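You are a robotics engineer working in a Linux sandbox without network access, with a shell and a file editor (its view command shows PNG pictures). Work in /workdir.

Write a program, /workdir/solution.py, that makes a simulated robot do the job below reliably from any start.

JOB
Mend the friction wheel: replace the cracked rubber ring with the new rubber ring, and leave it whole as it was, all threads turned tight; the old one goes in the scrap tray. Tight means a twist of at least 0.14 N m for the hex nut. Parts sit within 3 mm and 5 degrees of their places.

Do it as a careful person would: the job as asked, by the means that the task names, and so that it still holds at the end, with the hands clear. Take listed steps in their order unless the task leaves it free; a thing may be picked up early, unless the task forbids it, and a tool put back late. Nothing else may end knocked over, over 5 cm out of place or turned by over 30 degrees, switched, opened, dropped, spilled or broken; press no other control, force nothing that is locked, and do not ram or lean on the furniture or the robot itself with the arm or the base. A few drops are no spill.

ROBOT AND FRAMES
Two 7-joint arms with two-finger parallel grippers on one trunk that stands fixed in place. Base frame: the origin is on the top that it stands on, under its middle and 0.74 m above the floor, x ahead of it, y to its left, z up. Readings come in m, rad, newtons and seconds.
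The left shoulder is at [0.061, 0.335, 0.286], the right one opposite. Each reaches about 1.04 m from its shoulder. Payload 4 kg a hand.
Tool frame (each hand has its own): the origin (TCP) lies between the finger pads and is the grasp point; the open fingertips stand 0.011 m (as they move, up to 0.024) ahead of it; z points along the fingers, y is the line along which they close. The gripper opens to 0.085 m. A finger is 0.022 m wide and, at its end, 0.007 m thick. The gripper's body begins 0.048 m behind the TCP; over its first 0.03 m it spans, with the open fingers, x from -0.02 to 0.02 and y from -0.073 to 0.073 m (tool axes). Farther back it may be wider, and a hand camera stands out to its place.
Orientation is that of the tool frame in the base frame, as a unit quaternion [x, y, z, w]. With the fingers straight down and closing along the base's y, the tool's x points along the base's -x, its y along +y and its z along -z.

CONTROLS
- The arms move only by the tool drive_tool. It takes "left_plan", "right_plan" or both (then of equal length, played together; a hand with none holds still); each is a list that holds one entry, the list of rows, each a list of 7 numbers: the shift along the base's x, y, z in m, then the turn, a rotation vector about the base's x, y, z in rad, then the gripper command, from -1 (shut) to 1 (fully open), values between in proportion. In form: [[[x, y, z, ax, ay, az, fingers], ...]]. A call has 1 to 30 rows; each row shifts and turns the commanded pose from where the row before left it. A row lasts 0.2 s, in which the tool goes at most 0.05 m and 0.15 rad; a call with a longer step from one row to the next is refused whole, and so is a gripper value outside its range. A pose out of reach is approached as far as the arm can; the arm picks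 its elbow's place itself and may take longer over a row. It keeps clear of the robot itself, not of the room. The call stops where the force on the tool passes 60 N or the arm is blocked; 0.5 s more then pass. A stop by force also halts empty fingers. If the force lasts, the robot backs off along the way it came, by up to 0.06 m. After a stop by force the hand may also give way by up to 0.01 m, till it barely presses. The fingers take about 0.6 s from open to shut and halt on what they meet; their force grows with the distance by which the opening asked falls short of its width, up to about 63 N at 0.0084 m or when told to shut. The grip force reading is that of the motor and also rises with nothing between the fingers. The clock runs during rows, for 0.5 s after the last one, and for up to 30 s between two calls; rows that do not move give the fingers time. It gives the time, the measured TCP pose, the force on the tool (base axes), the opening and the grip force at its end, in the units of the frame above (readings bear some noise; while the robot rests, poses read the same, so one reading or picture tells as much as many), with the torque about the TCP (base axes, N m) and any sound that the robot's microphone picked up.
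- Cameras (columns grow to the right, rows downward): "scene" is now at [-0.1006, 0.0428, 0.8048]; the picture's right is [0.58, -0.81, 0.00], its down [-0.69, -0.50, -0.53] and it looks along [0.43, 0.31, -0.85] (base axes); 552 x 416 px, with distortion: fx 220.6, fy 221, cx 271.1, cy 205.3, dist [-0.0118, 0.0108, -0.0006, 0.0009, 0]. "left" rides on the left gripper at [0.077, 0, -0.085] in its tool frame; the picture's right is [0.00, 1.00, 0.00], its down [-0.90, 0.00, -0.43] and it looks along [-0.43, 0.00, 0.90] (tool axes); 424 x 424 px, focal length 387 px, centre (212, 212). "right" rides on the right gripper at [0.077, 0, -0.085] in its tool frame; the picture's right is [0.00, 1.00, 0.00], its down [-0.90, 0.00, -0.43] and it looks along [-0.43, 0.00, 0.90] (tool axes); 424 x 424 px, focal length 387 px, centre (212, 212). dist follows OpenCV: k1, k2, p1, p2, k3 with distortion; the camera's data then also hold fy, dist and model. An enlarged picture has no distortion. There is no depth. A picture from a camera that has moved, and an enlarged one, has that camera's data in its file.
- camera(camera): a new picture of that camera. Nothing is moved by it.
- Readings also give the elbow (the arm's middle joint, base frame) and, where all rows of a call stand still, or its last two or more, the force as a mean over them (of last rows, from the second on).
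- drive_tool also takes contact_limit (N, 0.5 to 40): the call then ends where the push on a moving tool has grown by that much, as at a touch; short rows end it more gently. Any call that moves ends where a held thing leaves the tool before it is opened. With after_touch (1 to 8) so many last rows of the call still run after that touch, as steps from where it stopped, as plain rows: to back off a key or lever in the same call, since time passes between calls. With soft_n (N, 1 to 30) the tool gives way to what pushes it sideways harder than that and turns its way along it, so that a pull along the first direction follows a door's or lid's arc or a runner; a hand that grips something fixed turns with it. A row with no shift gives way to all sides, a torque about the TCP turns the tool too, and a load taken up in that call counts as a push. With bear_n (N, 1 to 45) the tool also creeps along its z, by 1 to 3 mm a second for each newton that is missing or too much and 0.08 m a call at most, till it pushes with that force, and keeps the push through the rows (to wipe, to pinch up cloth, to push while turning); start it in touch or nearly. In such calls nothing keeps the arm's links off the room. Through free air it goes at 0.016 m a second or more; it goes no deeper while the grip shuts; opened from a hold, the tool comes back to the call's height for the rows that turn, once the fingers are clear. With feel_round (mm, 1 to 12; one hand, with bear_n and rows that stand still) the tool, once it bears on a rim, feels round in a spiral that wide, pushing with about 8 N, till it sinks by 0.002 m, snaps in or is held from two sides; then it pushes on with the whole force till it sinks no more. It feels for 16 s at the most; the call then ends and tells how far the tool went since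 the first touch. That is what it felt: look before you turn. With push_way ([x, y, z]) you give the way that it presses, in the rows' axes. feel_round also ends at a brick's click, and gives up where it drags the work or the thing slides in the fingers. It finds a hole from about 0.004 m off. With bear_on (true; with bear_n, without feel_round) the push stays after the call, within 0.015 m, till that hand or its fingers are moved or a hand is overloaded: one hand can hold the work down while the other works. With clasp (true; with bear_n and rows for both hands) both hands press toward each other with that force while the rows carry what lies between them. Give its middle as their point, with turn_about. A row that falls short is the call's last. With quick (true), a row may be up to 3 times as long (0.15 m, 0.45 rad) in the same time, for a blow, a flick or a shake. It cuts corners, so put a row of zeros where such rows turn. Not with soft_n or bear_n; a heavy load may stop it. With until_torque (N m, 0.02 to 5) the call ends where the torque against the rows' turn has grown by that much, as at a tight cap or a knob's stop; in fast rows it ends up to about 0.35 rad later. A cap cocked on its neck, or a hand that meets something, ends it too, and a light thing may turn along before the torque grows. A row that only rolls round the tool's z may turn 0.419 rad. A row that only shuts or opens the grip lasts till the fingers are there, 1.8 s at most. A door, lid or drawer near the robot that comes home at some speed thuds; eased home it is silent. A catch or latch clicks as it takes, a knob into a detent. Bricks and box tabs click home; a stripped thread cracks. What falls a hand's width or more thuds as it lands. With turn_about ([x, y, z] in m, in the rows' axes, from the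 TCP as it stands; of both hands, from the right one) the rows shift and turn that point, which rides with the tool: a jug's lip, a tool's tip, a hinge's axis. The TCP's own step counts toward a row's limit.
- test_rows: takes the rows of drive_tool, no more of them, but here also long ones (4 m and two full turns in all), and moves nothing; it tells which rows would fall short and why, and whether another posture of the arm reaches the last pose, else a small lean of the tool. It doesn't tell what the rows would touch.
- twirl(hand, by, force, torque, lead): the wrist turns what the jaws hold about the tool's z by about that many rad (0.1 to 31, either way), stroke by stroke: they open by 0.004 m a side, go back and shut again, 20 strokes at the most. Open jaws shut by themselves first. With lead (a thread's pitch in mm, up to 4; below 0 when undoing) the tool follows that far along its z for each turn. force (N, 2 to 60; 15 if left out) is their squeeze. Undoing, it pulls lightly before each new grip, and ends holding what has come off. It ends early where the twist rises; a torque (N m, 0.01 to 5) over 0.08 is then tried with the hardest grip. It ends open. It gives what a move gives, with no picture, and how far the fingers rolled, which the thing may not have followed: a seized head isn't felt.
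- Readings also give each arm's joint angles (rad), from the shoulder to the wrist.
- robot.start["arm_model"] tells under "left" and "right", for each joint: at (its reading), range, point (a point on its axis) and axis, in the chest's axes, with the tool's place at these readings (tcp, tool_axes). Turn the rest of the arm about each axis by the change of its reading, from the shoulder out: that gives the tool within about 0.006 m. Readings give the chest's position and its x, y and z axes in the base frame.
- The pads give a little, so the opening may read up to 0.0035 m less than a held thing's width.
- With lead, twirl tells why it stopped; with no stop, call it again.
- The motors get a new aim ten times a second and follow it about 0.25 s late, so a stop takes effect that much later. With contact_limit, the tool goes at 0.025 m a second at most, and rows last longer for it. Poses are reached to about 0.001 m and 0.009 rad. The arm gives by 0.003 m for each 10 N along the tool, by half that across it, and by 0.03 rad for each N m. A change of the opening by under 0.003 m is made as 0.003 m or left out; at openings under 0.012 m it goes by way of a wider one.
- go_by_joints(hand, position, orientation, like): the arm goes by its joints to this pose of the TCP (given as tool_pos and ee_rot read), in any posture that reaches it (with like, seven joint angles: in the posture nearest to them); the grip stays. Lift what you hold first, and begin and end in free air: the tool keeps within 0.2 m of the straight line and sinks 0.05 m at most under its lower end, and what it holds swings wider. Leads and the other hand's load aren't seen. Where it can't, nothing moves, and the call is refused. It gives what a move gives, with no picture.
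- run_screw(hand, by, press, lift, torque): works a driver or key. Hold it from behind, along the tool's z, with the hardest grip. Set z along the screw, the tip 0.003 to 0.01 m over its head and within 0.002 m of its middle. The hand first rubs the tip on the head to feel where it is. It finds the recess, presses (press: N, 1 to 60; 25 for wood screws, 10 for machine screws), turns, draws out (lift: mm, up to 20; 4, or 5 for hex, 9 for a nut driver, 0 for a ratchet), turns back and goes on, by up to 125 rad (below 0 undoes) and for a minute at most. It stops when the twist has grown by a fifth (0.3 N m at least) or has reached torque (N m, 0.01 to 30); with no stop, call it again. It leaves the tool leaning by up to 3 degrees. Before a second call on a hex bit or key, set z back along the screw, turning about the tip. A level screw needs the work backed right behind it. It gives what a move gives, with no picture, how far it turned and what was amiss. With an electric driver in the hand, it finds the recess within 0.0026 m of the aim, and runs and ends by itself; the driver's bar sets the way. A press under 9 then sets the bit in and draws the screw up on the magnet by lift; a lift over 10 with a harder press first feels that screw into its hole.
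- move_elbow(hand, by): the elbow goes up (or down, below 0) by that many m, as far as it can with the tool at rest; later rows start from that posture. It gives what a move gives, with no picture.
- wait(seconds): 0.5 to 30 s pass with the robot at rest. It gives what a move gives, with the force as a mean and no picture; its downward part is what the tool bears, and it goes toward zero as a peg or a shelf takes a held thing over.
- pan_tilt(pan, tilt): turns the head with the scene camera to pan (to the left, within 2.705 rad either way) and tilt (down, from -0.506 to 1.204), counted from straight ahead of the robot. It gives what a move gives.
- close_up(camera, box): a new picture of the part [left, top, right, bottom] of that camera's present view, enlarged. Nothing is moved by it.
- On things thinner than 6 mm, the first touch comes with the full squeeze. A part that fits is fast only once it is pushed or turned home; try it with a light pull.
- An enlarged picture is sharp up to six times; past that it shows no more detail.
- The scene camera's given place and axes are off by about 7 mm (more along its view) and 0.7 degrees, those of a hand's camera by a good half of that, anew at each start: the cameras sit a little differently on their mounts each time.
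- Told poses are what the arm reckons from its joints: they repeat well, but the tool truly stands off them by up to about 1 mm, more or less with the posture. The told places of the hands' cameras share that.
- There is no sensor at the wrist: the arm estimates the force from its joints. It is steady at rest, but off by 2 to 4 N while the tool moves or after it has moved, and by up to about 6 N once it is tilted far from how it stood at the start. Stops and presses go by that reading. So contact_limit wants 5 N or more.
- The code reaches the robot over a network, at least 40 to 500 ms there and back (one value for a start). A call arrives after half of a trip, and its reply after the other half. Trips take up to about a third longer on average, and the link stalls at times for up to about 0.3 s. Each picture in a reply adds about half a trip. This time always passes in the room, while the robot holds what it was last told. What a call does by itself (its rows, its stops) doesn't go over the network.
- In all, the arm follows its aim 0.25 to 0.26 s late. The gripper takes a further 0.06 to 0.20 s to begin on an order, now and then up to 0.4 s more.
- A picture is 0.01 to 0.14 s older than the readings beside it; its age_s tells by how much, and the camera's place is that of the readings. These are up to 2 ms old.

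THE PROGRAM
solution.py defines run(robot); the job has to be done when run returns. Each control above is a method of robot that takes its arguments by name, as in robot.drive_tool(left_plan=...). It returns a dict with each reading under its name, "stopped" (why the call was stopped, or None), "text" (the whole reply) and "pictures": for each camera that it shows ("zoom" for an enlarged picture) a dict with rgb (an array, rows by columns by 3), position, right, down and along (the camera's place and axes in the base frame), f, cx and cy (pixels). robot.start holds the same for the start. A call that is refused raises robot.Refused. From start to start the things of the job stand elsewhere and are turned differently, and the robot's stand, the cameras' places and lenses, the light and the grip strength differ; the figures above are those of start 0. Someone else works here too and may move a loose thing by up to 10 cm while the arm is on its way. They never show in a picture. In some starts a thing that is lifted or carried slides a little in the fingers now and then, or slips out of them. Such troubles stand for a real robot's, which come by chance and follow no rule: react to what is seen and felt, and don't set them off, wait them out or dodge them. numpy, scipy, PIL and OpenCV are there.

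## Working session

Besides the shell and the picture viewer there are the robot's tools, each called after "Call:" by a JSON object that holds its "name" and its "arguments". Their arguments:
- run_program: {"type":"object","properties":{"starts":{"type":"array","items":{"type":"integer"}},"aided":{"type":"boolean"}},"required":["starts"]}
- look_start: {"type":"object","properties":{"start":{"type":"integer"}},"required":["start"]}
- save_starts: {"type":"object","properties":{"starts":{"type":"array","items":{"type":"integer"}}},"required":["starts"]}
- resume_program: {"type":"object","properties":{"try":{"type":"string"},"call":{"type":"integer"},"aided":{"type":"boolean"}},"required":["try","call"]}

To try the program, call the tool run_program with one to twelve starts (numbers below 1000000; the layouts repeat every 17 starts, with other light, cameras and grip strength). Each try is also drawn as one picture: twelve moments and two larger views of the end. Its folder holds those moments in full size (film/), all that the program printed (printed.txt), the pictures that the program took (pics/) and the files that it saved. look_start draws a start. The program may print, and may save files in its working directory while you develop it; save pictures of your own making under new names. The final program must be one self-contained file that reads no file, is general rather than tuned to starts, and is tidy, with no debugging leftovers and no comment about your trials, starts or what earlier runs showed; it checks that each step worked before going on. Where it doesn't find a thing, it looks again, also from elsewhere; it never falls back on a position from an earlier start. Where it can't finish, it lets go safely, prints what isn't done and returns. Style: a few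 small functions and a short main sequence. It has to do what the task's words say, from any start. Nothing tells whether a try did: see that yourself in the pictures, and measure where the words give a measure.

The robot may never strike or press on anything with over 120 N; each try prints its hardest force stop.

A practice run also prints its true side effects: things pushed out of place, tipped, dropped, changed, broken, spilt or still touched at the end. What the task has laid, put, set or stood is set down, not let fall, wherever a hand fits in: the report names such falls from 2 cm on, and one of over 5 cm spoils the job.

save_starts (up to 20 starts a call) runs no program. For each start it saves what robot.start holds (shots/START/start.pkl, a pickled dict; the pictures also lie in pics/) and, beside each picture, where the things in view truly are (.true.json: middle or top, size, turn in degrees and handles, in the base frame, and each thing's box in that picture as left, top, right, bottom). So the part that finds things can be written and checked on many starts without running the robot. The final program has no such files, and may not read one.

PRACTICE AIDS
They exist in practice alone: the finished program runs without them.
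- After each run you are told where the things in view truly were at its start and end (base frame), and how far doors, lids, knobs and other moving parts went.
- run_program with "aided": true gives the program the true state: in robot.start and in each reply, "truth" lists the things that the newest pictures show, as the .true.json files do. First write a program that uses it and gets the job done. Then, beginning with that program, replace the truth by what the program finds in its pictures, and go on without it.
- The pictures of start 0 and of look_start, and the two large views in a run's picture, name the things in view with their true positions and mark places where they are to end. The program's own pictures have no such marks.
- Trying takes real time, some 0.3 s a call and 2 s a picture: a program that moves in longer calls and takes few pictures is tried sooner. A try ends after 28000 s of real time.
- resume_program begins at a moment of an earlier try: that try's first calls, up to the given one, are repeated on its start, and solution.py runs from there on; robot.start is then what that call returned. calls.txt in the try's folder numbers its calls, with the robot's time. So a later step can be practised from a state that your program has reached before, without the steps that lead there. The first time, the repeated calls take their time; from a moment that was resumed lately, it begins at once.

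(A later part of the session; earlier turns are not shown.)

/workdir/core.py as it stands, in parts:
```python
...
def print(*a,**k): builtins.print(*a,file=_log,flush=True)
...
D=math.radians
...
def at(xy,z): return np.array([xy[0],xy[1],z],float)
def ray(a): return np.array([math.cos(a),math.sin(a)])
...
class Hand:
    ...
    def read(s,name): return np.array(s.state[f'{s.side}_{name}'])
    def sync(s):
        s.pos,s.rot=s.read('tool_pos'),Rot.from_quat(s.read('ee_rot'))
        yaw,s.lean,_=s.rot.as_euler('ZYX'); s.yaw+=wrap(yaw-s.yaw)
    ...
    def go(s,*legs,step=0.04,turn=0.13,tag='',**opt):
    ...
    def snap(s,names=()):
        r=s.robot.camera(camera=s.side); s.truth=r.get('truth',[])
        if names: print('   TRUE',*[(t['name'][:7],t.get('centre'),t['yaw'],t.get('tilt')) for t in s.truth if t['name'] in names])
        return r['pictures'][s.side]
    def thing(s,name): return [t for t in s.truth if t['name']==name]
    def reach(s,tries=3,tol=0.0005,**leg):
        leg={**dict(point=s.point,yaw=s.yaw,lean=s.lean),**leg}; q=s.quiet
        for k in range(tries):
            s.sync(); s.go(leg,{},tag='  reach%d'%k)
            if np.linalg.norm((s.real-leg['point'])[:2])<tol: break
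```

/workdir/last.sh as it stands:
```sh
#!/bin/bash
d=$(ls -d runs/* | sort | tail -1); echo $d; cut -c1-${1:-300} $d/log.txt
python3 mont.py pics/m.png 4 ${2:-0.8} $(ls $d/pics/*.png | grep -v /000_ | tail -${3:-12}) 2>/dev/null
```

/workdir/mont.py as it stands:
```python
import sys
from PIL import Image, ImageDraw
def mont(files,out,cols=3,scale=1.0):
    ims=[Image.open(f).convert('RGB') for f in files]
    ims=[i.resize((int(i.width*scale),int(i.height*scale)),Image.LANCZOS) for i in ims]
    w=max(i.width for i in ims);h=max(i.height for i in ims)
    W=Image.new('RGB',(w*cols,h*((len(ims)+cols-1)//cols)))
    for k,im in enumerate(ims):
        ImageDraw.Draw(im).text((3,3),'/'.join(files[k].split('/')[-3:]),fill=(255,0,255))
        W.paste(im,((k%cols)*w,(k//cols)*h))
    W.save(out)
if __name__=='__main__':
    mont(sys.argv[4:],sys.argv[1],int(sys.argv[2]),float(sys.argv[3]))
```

```bash
cd /workdir && ./last.sh 170 0.9 20; tail -3 runs/021*/calls.txt | cut -c1-200
```

```text
runs/021_start12
tip [-0.0003 -0.0007  0.0261]
   TRUE ('hex nut', [0.27, -0.11, 0.005], 90.0, 0) ('hex nut', [0.315, -0.109, 0.005], 150.0, 0) ('hex nut', [0.219, -0.189, 0.068], 120.0, 0)
touch l t=583 pt [ 0.2164 -0.1901  0.0577] e [-1.  -0.5  7.7] er [ 0.   0.2 -0.2] yaw 90 F [ 2.   1.5 -1.5] Tz -0.18 w 0.0129 gf 30.1 q7 -2.204 stopped in row 4 (left han
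   TRUE ('hex nut', [0.27, -0.11, 0.005], 90.0, 0) ('hex nut', [0.315, -0.109, 0.005], 150.0, 0) ('hex nut', [0.217, -0.19, 0.063], 120.0, 0)
bear l t=586 pt [ 0.2168 -0.1896  0.0574] e [ 0.4  0.6 -0.3] er [-0.3  0.1  0.3] yaw 30 F [-0.9  3.4  5.3] Tz -0.16 w 0.0129 gf 30.2 q7 -1.3 
   TRUE ('hex nut', [0.27, -0.11, 0.005], 90.0, 0) ('hex nut', [0.315, -0.109, 0.005], 150.0, 0) ('hex nut', [0.217, -0.19, 0.062], 60.0, 0)
pull l t=588 pt [ 0.2168 -0.1896  0.0574] e [-0.7  0.1 -6. ] er [-0.1 -0.1  0. ] yaw 30 F [ 0.2  1.9 -0.2] Tz -0.18 w 0.0129 gf 30.0 q7 -1.3 stopped in row 4 (left hand):
   TRUE ('hex nut', [0.27, -0.11, 0.005], 90.0, 0) ('hex nut', [0.315, -0.109, 0.005], 150.0, 0) ('hex nut', [0.217, -0.19, 0.062], 60.0, 0)
 l t=591 pt [ 0.2177 -0.19    0.0576] e [ 1.1 -0.4  0.2] er [0.1 0.5 0.1] yaw 90 F [0.4 0.2 1.4] Tz -0.07 w 0.0191 gf 0.1 q7 -2.222 
   TRUE ('hex nut', [0.27, -0.11, 0.005], 90.0, 0) ('hex nut', [0.315, -0.109, 0.005], 150.0, 0) ('hex nut', [0.217, -0.19, 0.062], 60.0, 0)
 l t=593 pt [ 0.2167 -0.19    0.0569] e [-0.8 -0.3 -0.5] er [-0.1 -0.1 -0.2] yaw 90 F [-2.8 -0.8  2. ] Tz -0.1 w 0.0129 gf 30.8 q7 -2.222 
bear l t=595 pt [ 0.217  -0.1894  0.0566] e [-0.7  0.4 -0.8] er [-0.2 -0.4 -0.1] yaw 30 F [-1.8  1.4  6.1] Tz 0.02 w 0.0129 gf 30.3 q7 -1.321 
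pull l t=597 pt [ 0.217  -0.1893  0.0566] e [ 0.1  0.2 -6. ] er [-0.2  0.3 -0. ] yaw 30 F [-1.1 -0.2  2.7] Tz -0.06 w 0.0129 gf 29.9 q7 -1.319 stopped in row 3 (left hand
   TRUE ('hex nut', [0.27, -0.11, 0.005], 90.0, 0) ('hex nut', [0.315, -0.109, 0.005], 150.0, 0) ('hex nut', [0.217, -0.19, 0.062], 0.0, 0)
 l t=600 pt [ 0.2171 -0.19    0.0562] e [ 0.1 -0.9 -0.4] er [ 0.4 -0.1  0.3] yaw 90 F [1.1 1.1 2. ] Tz -0.13 w 0.0191 gf 0.1 q7 -2.248 
 l t=602 pt [ 0.2167 -0.1891  0.0575] e [-0.6  0.6  0.9] er [-0.2  0.3 -0.4] yaw 90 F [-2.7  1.6  2.4] Tz -0.07 w 0.0129 gf 30.7 q7 -2.229 
bear l t=604 pt [ 0.2178 -0.1891  0.0567] e [0.4 0.4 0.1] er [ 0.4  0.3 -0.2] yaw 30 F [-2.2  4.4  1.9] Tz -0.02 w 0.0129 gf 30.4 q7 -1.339 
pull l t=606 pt [ 0.2178 -0.1892  0.0567] e [-0.1  0.  -6. ] er [-0.2 -0.1 -0. ] yaw 30 F [ 1.1  2.9 -0.4] Tz -0.11 w 0.0129 gf 30.2 q7 -1.337 stopped in row 4 (left hand
   TRUE ('hex nut', [0.27, -0.11, 0.005], 90.0, 0) ('hex nut', [0.315, -0.109, 0.005], 150.0, 0) ('hex nut', [0.217, -0.19, 0.062], -60.0, 0)
 l t=609 pt [ 0.2173 -0.1898  0.0568] e [-0.6 -0.5  0.1] er [-0.3 -0.2  0. ] yaw 90 F [1.3 0.2 1.9] Tz -0.24 w 0.0191 gf 0.1 q7 -2.25 
 l t=611 pt [ 0.2167 -0.1898  0.0568] e [-0.7 -0.3  0.1] er [ 0.3  0.2 -0.2] yaw 90 F [-1.2  2.4  1.3] Tz -0.01 w 0.0129 gf 30.0 q7 -2.255 
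bear l t=614 pt [ 0.2178 -0.1893  0.0566] e [ 0.2  0.4 -0.1] er [ 0.1 -0.1 -0.1] yaw 30 F [-2.9  4.2  4.3] Tz -0.18 w 0.0129 gf 30.5 q7 -1.358 
pull l t=615 pt [ 0.2177 -0.1893  0.0566] e [-0.1 -0.  -6. ] er [0.1 0.  0. ] yaw 30 F [-0.9  2.6  0.1] Tz -0.15 w 0.0129 gf 30.6 q7 -1.36 stopped in row 4 (left hand): t
   TRUE ('hex nut', [0.27, -0.11, 0.005], 90.0, 0) ('hex nut', [0.315, -0.109, 0.005], 150.0, 0) ('hex nut', [0.217, -0.19, 0.062], -120.0, 0)
 l t=618 pt [ 0.2176 -0.1895  0.0564] e [-0.2 -0.2 -0.2] er [-0.1 -0.2  0.2] yaw 90 F [ 0.9  2.4 -0.8] Tz -0.07 w 0.0191 gf 0.0 q7 -2.272 
s28 l t=731 pt [ 0.2179 -0.1892  0.05  ] e [ 0.3  0.5 -0.6] er [ 0.1 -0.2 -0.2] yaw 30 F [ 1.2  1.7 -2.1] Tz 0.07 w 0.0129 gf 30.5 q7 -1.696 
   TRUE ('hex nut', [0.27, -0.11, 0.005], 90.0, 0) ('hex nut', [0.315, -0.109, 0.005], 150.0, 0) ('hex nut', [0.217, -0.19, 0.056], -60.0, 0)
s29 l t=736 pt [ 0.218  -0.1891  0.0502] e [ 0.4  0.5 -0.2] er [ 0.2 -0.2 -0.2] yaw 30 F [ 3.   2.3 -0.6] Tz -0.1 w 0.0129 gf 30.8 q7 -1.702 
   TRUE ('hex nut', [0.27, -0.11, 0.005], 90.0, 0) ('hex nut', [0.315, -0.109, 0.005], 150.0, 0) ('hex nut', [0.217, -0.19, 0.055], -120.0, 0)
s30 l t=740 pt [ 0.2178 -0.1893  0.0496] e [ 0.2  0.4 -0.5] er [-0.1 -0.3 -0.2] yaw 30 F [0.1 0.  1. ] Tz -0.01 w 0.0129 gf 30.2 q7 -1.7 
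   TRUE ('hex nut', [0.27, -0.11, 0.005], 90.0, 0) ('hex nut', [0.315, -0.109, 0.005], 150.0, 0) ('hex nut', [0.217, -0.19, 0.055], 180.0, 0)
s31 l t=744 pt [ 0.2178 -0.1892  0.0496] e [ 0.2  0.4 -0.3] er [ 0.2 -0.2  0.1] yaw 30 F [-0.2  1.8  2.8] Tz -0.06 w 0.0129 gf 30.3 q7 -1.705 
   TRUE ('hex nut', [0.27, -0.11, 0.005], 90.0, 0) ('hex nut', [0.315, -0.109, 0.005], 150.0, 0) ('hex nut', [0.217, -0.19, 0.055], 120.0, 0)
s32 l t=748 pt [ 0.219  -0.1882  0.0492] e [ 1.5  1.4 -0.5] er [0.2 0.1 0.3] yaw 30 F [2.  4.4 2.1] Tz -0.09 w 0.0149 gf 40.2 q7 -1.705 
   TRUE ('hex nut', [0.27, -0.11, 0.005], 90.0, 0) ('hex nut', [0.315, -0.109, 0.005], 150.0, 0) ('hex nut', [0.217, -0.19, 0.055], 86.0, 0)
tip [0.0001 0.0006 0.026 ]
   TRUE ('hex nut', [0.27, -0.11, 0.005], 90.0, 0) ('hex nut', [0.219, -0.249, 0.068], 120.0, 1) ('hex nut', [0.217, -0.19, 0.055], 86.0, 0)
touch l t=765 pt [ 0.2165 -0.2511  0.0573] e [-2.1 -0.8  7.3] er [ 0.1  0.3 -0.2] yaw -30 F [-0.9  1.3  2.4] Tz -0.14 w 0.0129 gf 30.5 q7 -0.565 stopped in row 6 (left ha
   TRUE ('hex nut', [0.27, -0.11, 0.005], 90.0, 0) ('hex nut', [0.217, -0.25, 0.062], 120.0, 0) ('hex nut', [0.217, -0.19, 0.055], 86.0, 0)
bear l t=768 pt [ 0.217  -0.2501  0.0574] e [0.5 1.  0.1] er [-0.1 -0.1  0.1] yaw -90 F [-2.1  1.   2.8] Tz 0.03 w 0.0129 gf 30.1 q7 0.316 
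   TRUE ('hex nut', [0.27, -0.11, 0.005], 90.0, 0) ('hex nut', [0.217, -0.25, 0.062], 60.0, 0) ('hex nut', [0.217, -0.19, 0.055], 86.0, 0)
pull l t=770 pt [ 0.217  -0.2501  0.0574] e [-1.7  0.2 -6. ] er [ 0.1 -0.  -0. ] yaw -90 F [-2.   0.4  1. ] Tz 0.01 w 0.0129 gf 29.4 q7 0.314 stopped in row 4 (left hand)
   TRUE ('hex nut', [0.27, -0.11, 0.005], 90.0, 0) ('hex nut', [0.217, -0.25, 0.062], 60.0, 0) ('hex nut', [0.217, -0.19, 0.055], 86.0, 0)
 l t=773 pt [ 0.2177 -0.2499  0.0567] e [ 0.5  0.1 -0.7] er [ 0.3 -0.4  0.3] yaw -30 F [0.6 1.9 0.9] Tz 0.09 w 0.0191 gf 0.1 q7 -0.6 
   TRUE ('hex nut', [0.27, -0.11, 0.005], 90.0, 0) ('hex nut', [0.217, -0.25, 0.062], 60.0, 0) ('hex nut', [0.217, -0.19, 0.055], 86.0, 0)
 l t=775 pt [ 0.2183 -0.2519  0.0585] e [-0.4 -1.4  1.1] er [-0.6  0.1 -0.4] yaw -30 F [-3.   1.   1.5] Tz -0.15 w 0.0129 gf 31.0 q7 -0.581 
bear l t=777 pt [ 0.217  -0.2521  0.058 ] e [-1.5 -1.7  0.6] er [-0.1  0.4 -0.2] yaw -90 F [-1.1 -0.8  5.5] Tz -0.04 w 0.0129 gf 30.6 q7 0.302 
pull l t=779 pt [ 0.2171 -0.2521  0.058 ] e [ 0.1 -0.  -6. ] er [-0.2  0.1 -0.2] yaw -90 F [-0.5 -1.1  1. ] Tz -0.03 w 0.0129 gf 30.3 q7 0.3 stopped in row 4 (left hand):
   TRUE ('hex nut', [0.27, -0.11, 0.005], 90.0, 0) ('hex nut', [0.217, -0.25, 0.062], 0.0, 0) ('hex nut', [0.217, -0.19, 0.055], 86.0, 0)
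 l t=782 pt [ 0.2194 -0.2507  0.0587] e [2.6 1.4 0.7] er [ 0.2  0.4 -0. ] yaw -30 F [1.1 0.3 1.2] Tz -0.03 w 0.0191 gf 0.0 q7 -0.613 
 l t=783 pt [ 0.2176 -0.2516  0.0577] e [-1.2 -1.2 -0.3] er [-0.3 -0.3 -0.1] yaw -30 F [-0.1 -1.1  2. ] Tz -0.08 w 0.0129 gf 32.9 q7 -0.616 
bear l t=786 pt [ 0.2168 -0.2515  0.0575] e [-2.  -1.  -0.5] er [-0.3 -0.2 -0. ] yaw -90 F [-2.4 -0.8  4.2] Tz -0.14 w 0.0129 gf 33.1 q7 0.269 
pull l t=787 pt [ 0.2169 -0.2514  0.0575] e [ 0.   0.1 -6. ] er [-0.  -0.2 -0.2] yaw -90 F [-2.1 -3.5 -2.8] Tz -0.17 w 0.0129 gf 32.4 q7 0.271 
   TRUE ('hex nut', [0.27, -0.11, 0.005], 90.0, 0) ('hex nut', [0.217, -0.25, 0.062], -60.0, 0) ('hex nut', [0.217, -0.19, 0.055], 86.0, 0)
touch l t=789 pt [ 0.2168 -0.2514  0.0574] e [-1.9 -1.   7.4] er [-0.2 -0.  -0.2] yaw -90 F [-2.7 -1.1  2.4] Tz -0.17 w 0.0129 gf 32.8 q7 0.276 stopped in row 5 (left han
 l t=792 pt [ 0.2181 -0.2507  0.0577] e [1.4 0.6 0.3] er [0.2 0.3 0.1] yaw -30 F [-0.3  0.7  0.5] Tz -0.14 w 0.0191 gf 0.1 q7 -0.637 
 l t=794 pt [ 0.2173 -0.2514  0.0578] e [-1.4 -1.   0.3] er [-0.2  0.1 -0.3] yaw -30 F [-0.9 -2.9  0.9] Tz 0.0 w 0.0129 gf 29.7 q7 -0.63 
bear l t=796 pt [ 0.2168 -0.251   0.0575] e [-1.8 -0.6  0. ] er [-0.2  0.3 -0.2] yaw -90 F [-1.5  0.9  4.3] Tz -0.26 w 0.0129 gf 30.7 q7 0.26 
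pull l t=798 pt [ 0.2168 -0.2511  0.0575] e [ 0.   0.1 -6. ] er [-0.3 -0.  -0.2] yaw -90 F [-0.5  0.2  0.6] Tz -0.16 w 0.0129 gf 30.8 q7 0.26 stopped in row 3 (left hand)
   TRUE ('hex nut', [0.27, -0.11, 0.005], 90.0, 0) ('hex nut', [0.217, -0.25, 0.062], -120.0, 0) ('hex nut', [0.217, -0.19, 0.055], 86.0, 0)
 l t=801 pt [ 0.2187 -0.2498  0.0575] e [2.  1.1 0. ] er [0.5 0.2 0.3] yaw -30 F [-0.1  2.8  0.1] Tz -0.08 w 0.0191 gf 0.2 q7 -0.66 
 l t=802 pt [ 0.2205 -0.2487  0.0895] e [ 1.9  1.4 -0.5] er [0.5 0.2 0.3] yaw -30 F [1.2 1.8 1. ] Tz -0.08 w 0.0191 gf 0.1 q7 -0.665 
tip [-0.0003  0.0001  0.0259]
   TRUE ('hex nut', [0.165, -0.217, 0.068], 120.0, 0) ('hex nut', [0.217, -0.25, 0.062], -119.0, 0) ('hex nut', [0.217, -0.19, 0.055], 86.0, 0)
touch l t=812 pt [ 0.1653 -0.2185  0.0584] e [ 0.3 -0.3  8.4] er [-0.3  0.1 -0.1] yaw 30 F [1.3 1.8 2.5] Tz 0.0 w 0.0132 gf 30.3 q7 -1.585 stopped in row 6 (left hand): t
   TRUE ('hex nut', [0.165, -0.218, 0.064], 120.0, 0) ('hex nut', [0.217, -0.25, 0.062], -119.0, 0) ('hex nut', [0.217, -0.19, 0.055], 86.0, 0)
bear l t=815 pt [ 0.1654 -0.221   0.0573] e [ 0.2 -2.4 -1.1] er [-0.3  0.   0.1] yaw -30 F [ 3.  -2.   5.8] Tz -0.01 w 0.0129 gf 30.8 q7 -0.721 
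   TRUE ('hex nut', [0.165, -0.22, 0.062], 60.0, 0) ('hex nut', [0.217, -0.25, 0.062], -119.0, 0) ('hex nut', [0.217, -0.19, 0.055], 86.0, 0)
pull l t=816 pt [ 0.1654 -0.2211  0.0573] e [ 0.4 -2.9 -6. ] er [-0.3 -0.1 -0.2] yaw -30 F [2.4 1.3 2. ] Tz -0.01 w 0.0129 gf 30.6 q7 -0.721 stopped in row 3 (left hand):
   TRUE ('hex nut', [0.165, -0.22, 0.062], 60.0, 0) ('hex nut', [0.217, -0.25, 0.062], -119.0, 0) ('hex nut', [0.217, -0.19, 0.055], 86.0, 0)
 l t=819 pt [ 0.1653 -0.2213  0.0572] e [-0.1 -0.1 -0.1] er [-0.2  0.1  0. ] yaw 30 F [1.3 1.7 0.5] Tz -0.07 w 0.0191 gf 0.1 q7 -1.609 
   TRUE ('hex nut', [0.165, -0.22, 0.062], 60.0, 0) ('hex nut', [0.217, -0.25, 0.062], -119.0, 0) ('hex nut', [0.217, -0.19, 0.055], 86.0, 0)
 l t=821 pt [ 0.1664 -0.2198  0.0576] e [ 1.3 -1.8  0.3] er [ 0.1 -0.2  0. ] yaw 30 F [1.3 0.3 0.9] Tz -0.13 w 0.0129 gf 30.5 q7 -1.609 
bear l t=824 pt [ 0.1664 -0.2213  0.0573] e [ 1.3 -3.  -0. ] er [-0.7 -0.3 -0. ] yaw -30 F [ 3.5 -1.9  5.5] Tz -0.17 w 0.0129 gf 30.3 q7 -0.74 
pull l t=825 pt [ 0.1664 -0.2213  0.0573] e [-0.1  0.1 -6. ] er [-0.1 -0.2 -0.1] yaw -30 F [0.8 1.2 0.6] Tz -0.16 w 0.0129 gf 30.8 q7 -0.747 stopped in row 3 (left hand):
   TRUE ('hex nut', [0.165, -0.22, 0.062], 0.0, 0) ('hex nut', [0.217, -0.25, 0.062], -119.0, 0) ('hex nut', [0.217, -0.19, 0.055], 86.0, 0)
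 l t=828 pt [ 0.1666 -0.2214  0.0575] e [ 0.2 -0.   0.2] er [-0.   0.1  0.3] yaw 30 F [-0.3  0.2  1.1] Tz -0.07 w 0.0191 gf 0.0 q7 -1.639 
 l t=830 pt [ 0.1658 -0.22    0.0574] e [ 0.8 -1.8  0.1] er [-0.4  0.  -0.5] yaw 30 F [ 1.6 -2.8  1.8] Tz 0.01 w 0.0129 gf 30.9 q7 -1.616 
bear l t=832 pt [ 0.1659 -0.2211  0.0573] e [ 0.9 -2.8  0. ] er [-0.5 -0.1 -0.3] yaw -30 F [ 3.4 -2.   4.5] Tz 0.0 w 0.0129 gf 30.5 q7 -0.754 
pull l t=834 pt [ 0.1659 -0.2211  0.0573] e [-0.   0.1 -6. ] er [-0.4 -0.   0.1] yaw -30 F [1.6 1.4 1.4] Tz 0.02 w 0.0129 gf 30.2 q7 -0.759 stopped in row 3 (left hand): 
   TRUE ('hex nut', [0.165, -0.22, 0.062], -60.0, 0) ('hex nut', [0.217, -0.25, 0.062], -119.0, 0) ('hex nut', [0.217, -0.19, 0.055], 86.0, 0)
 l t=837 pt [ 0.1661 -0.2214  0.0572] e [ 0.2 -0.3 -0.1] er [0.1 0.1 0. ] yaw 30 F [ 1.7 -0.5  1.4] Tz -0.17 w 0.0191 gf 0.0 q7 -1.648 
 l t=839 pt [ 0.1663 -0.2197  0.0575] e [ 1.1 -1.4  0.2] er [-0.6 -0.4  0.1] yaw 30 F [ 2.3 -1.3  1.6] Tz -0.14 w 0.0129 gf 30.3 q7 -1.639 
bear l t=842 pt [ 0.1663 -0.2213  0.057 ] e [ 1.2 -3.  -0.3] er [-0.5 -0.2 -0.1] yaw -30 F [ 1.  -1.8  5.8] Tz -0.08 w 0.0129 gf 30.7 q7 -0.771 
pull l t=843 pt [ 0.1663 -0.2213  0.057 ] e [-0.  -0.1 -6. ] er [ 0.1 -0.1 -0. ] yaw -30 F [-0.4  2.1  2.2] Tz -0.04 w 0.0129 gf 30.6 q7 -0.777 stopped in row 4 (left han
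   TRUE ('hex nut', [0.165, -0.22, 0.062], -120.0, 0) ('hex nut', [0.217, -0.25, 0.062], -119.0, 0) ('hex nut', [0.217, -0.19, 0.055], 86.0, 0)
 l t=846 pt [ 0.1664 -0.2212  0.0575] e [0.1 0.2 0.5] er [-0.1 -0.1  0.3] yaw 30 F [0.  2.8 1.5] Tz 0.05 w 0.0191 gf 0.0 q7 -1.663 
 l t=847 pt [ 0.1646 -0.2177  0.0901] e [-0.4  0.4  0.1] er [-0.2 -0.1  0.2] yaw 30 F [-1.3  0.7  1. ] Tz 0.02 w 0.0191 gf 0.1 q7 -1.677 
406 843.1 s camera
407 845.9 s drive_tool
408 846.6 s drive_tool
```

```bash
cd /workdir && cat > solution.py <<'E'
import sys; sys.path.insert(0,'/workdir')
from core import *
def run(robot):
    W=np.array([0.2,-0.22]); L=Hand(robot,'left'); R=Hand(robot,'right')
    for f in (wrench,ring):
        try: f(robot,W,L,R)
        except Trouble as e:
            print('TROUBLE',e)
            H=R if f is wrench else L
            H.snap(('socket wrench','new rubber ring')); robot.wait(seconds=2);H.snap(('socket wrench','new rubber ring')); robot.camera(camera='scene')
            H.tip=np.zeros(3); H.go(dict(width=0.05),dict(point=H.point+[0,0,0.1]))
        if f is wrench:
            R.tip=np.zeros(3); R.go(dict(point=[0.3,-0.2,0.28],lean=0),dict(point=[0.3,-0.62,0.33],yaw=0))
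def rel(H,name,tag):
    H.snap(); t=H.thing(name)
    if not t: print(tag,'unseen'); return
    t=t[0]; H.state=H.robot.wait(seconds=0.5)
    print('REL',tag,'t=%.0f'%H.state['clock'],(Rot.from_quat(H.read('ee_rot')).inv().apply(t['centre']-H.read('tool_pos'))*1000).round(0),'yaw',round(t['yaw']-math.degrees(H.yaw)),'tilt',t['tilt'],'w',H.read('gripper_width'),'gf',H.read('grasp_force'))
def wrench(robot,W,L,R):
    L.quiet=R.quiet=True
    L.go(dict(point=[0.35,0.3,0.3],yaw=0))
    R.go(dict(point=[0.3,-0.15,0.25],yaw=D(69)))
    S=np.array([0.074,-0.117])
    R.reach(point=at(S,0.16),lean=D(25),width=0.04); R.snap(('socket wrench','wrench stand','new rubber ring','scrap tray'))
    S=np.array(R.thing('socket wrench')[0]['centre'][:2])
    R.reach(point=at(S,0.097))
    R.go(dict(width=0),{},{}); R.sync(); rel(R,'socket wrench','grip')
    R.tip=R.rot.inv().apply(at(S,0.006)-R.pos)
    R.go(dict(point=at(S,0.08)),step=0.01); rel(R,'socket wrench','up')
    for az in (60,-60,180):
        n=W+0.035*ray(D(az))
        R.go(dict(point=at(n,0.08),yaw=D(0)),{}); R.reach(point=at(n,0.064),lean=D(25)); rel(R,'socket wrench','over')
        R.go(dict(point=at(n,0.049)),step=0.003,contact_limit=7,tag='down')
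        R.go(dict(yaw=D(80)),{},turn=0.07,bear_n=8,push_way=[0,0,-1],tag='turn')
        R.go(dict(point=at(n,0.08)),step=0.01)
    R.go(dict(point=at(S,0.08),yaw=D(69)),{}); R.reach(point=at(S,0.042),lean=D(25)); rel(R,'socket wrench','back')
    R.go(dict(point=at(S,0.003)),step=0.004,contact_limit=7,tag='stand')
    R.go(dict(width=0.04),{}); R.tip=np.zeros(3); R.go(dict(point=at(S,0.18)))
def ring(robot,W,H,R):
    F=np.array([0,0,0.0245]); N=np.array([0.309,-0.401]); name='new rubber ring'
    for goal in ((0.35,-0.12),(0.32,-0.38),(0.35,-0.12)):
        H.tip=F
        H.go(dict(point=at(N+[0,0.0545],0.15),yaw=0,width=0.034)); H.snap((name,'scrap tray'))
        N=np.array(H.thing(name)[0]['centre'][:2]); g=N+0.0545*ray(D(90))
        H.reach(point=at(g,0.05)); H.snap((name,)); N=np.array(H.thing(name)[0]['centre'][:2]); g=N+0.0545*ray(D(90)); H.reach(point=at(g,0.05))
        H.go(dict(point=at(g,0.006)),{},step=0.01)
        H.go(dict(width=0.008),{},{},tag='grip'); H.sync(); rel(H,name,'grip')
        H.tip=H.rot.inv().apply(at(N,0)-H.pos)
        H.go(dict(point=at(N,0.08)),step=0.02); rel(H,name,'up')
        H.go(dict(point=at(goal,0.08))); rel(H,name,'over')
        H.go(dict(point=at(goal,0.015))); H.go(dict(point=at(goal,-0.005)),step=0.003,contact_limit=7); rel(H,name,'down')
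        H.go(dict(width=0.032),{}); H.tip=F; H.go(dict(point=H.point+[0,0,0.09])); N=np.array(goal)
E
```

```text
(no output)
```

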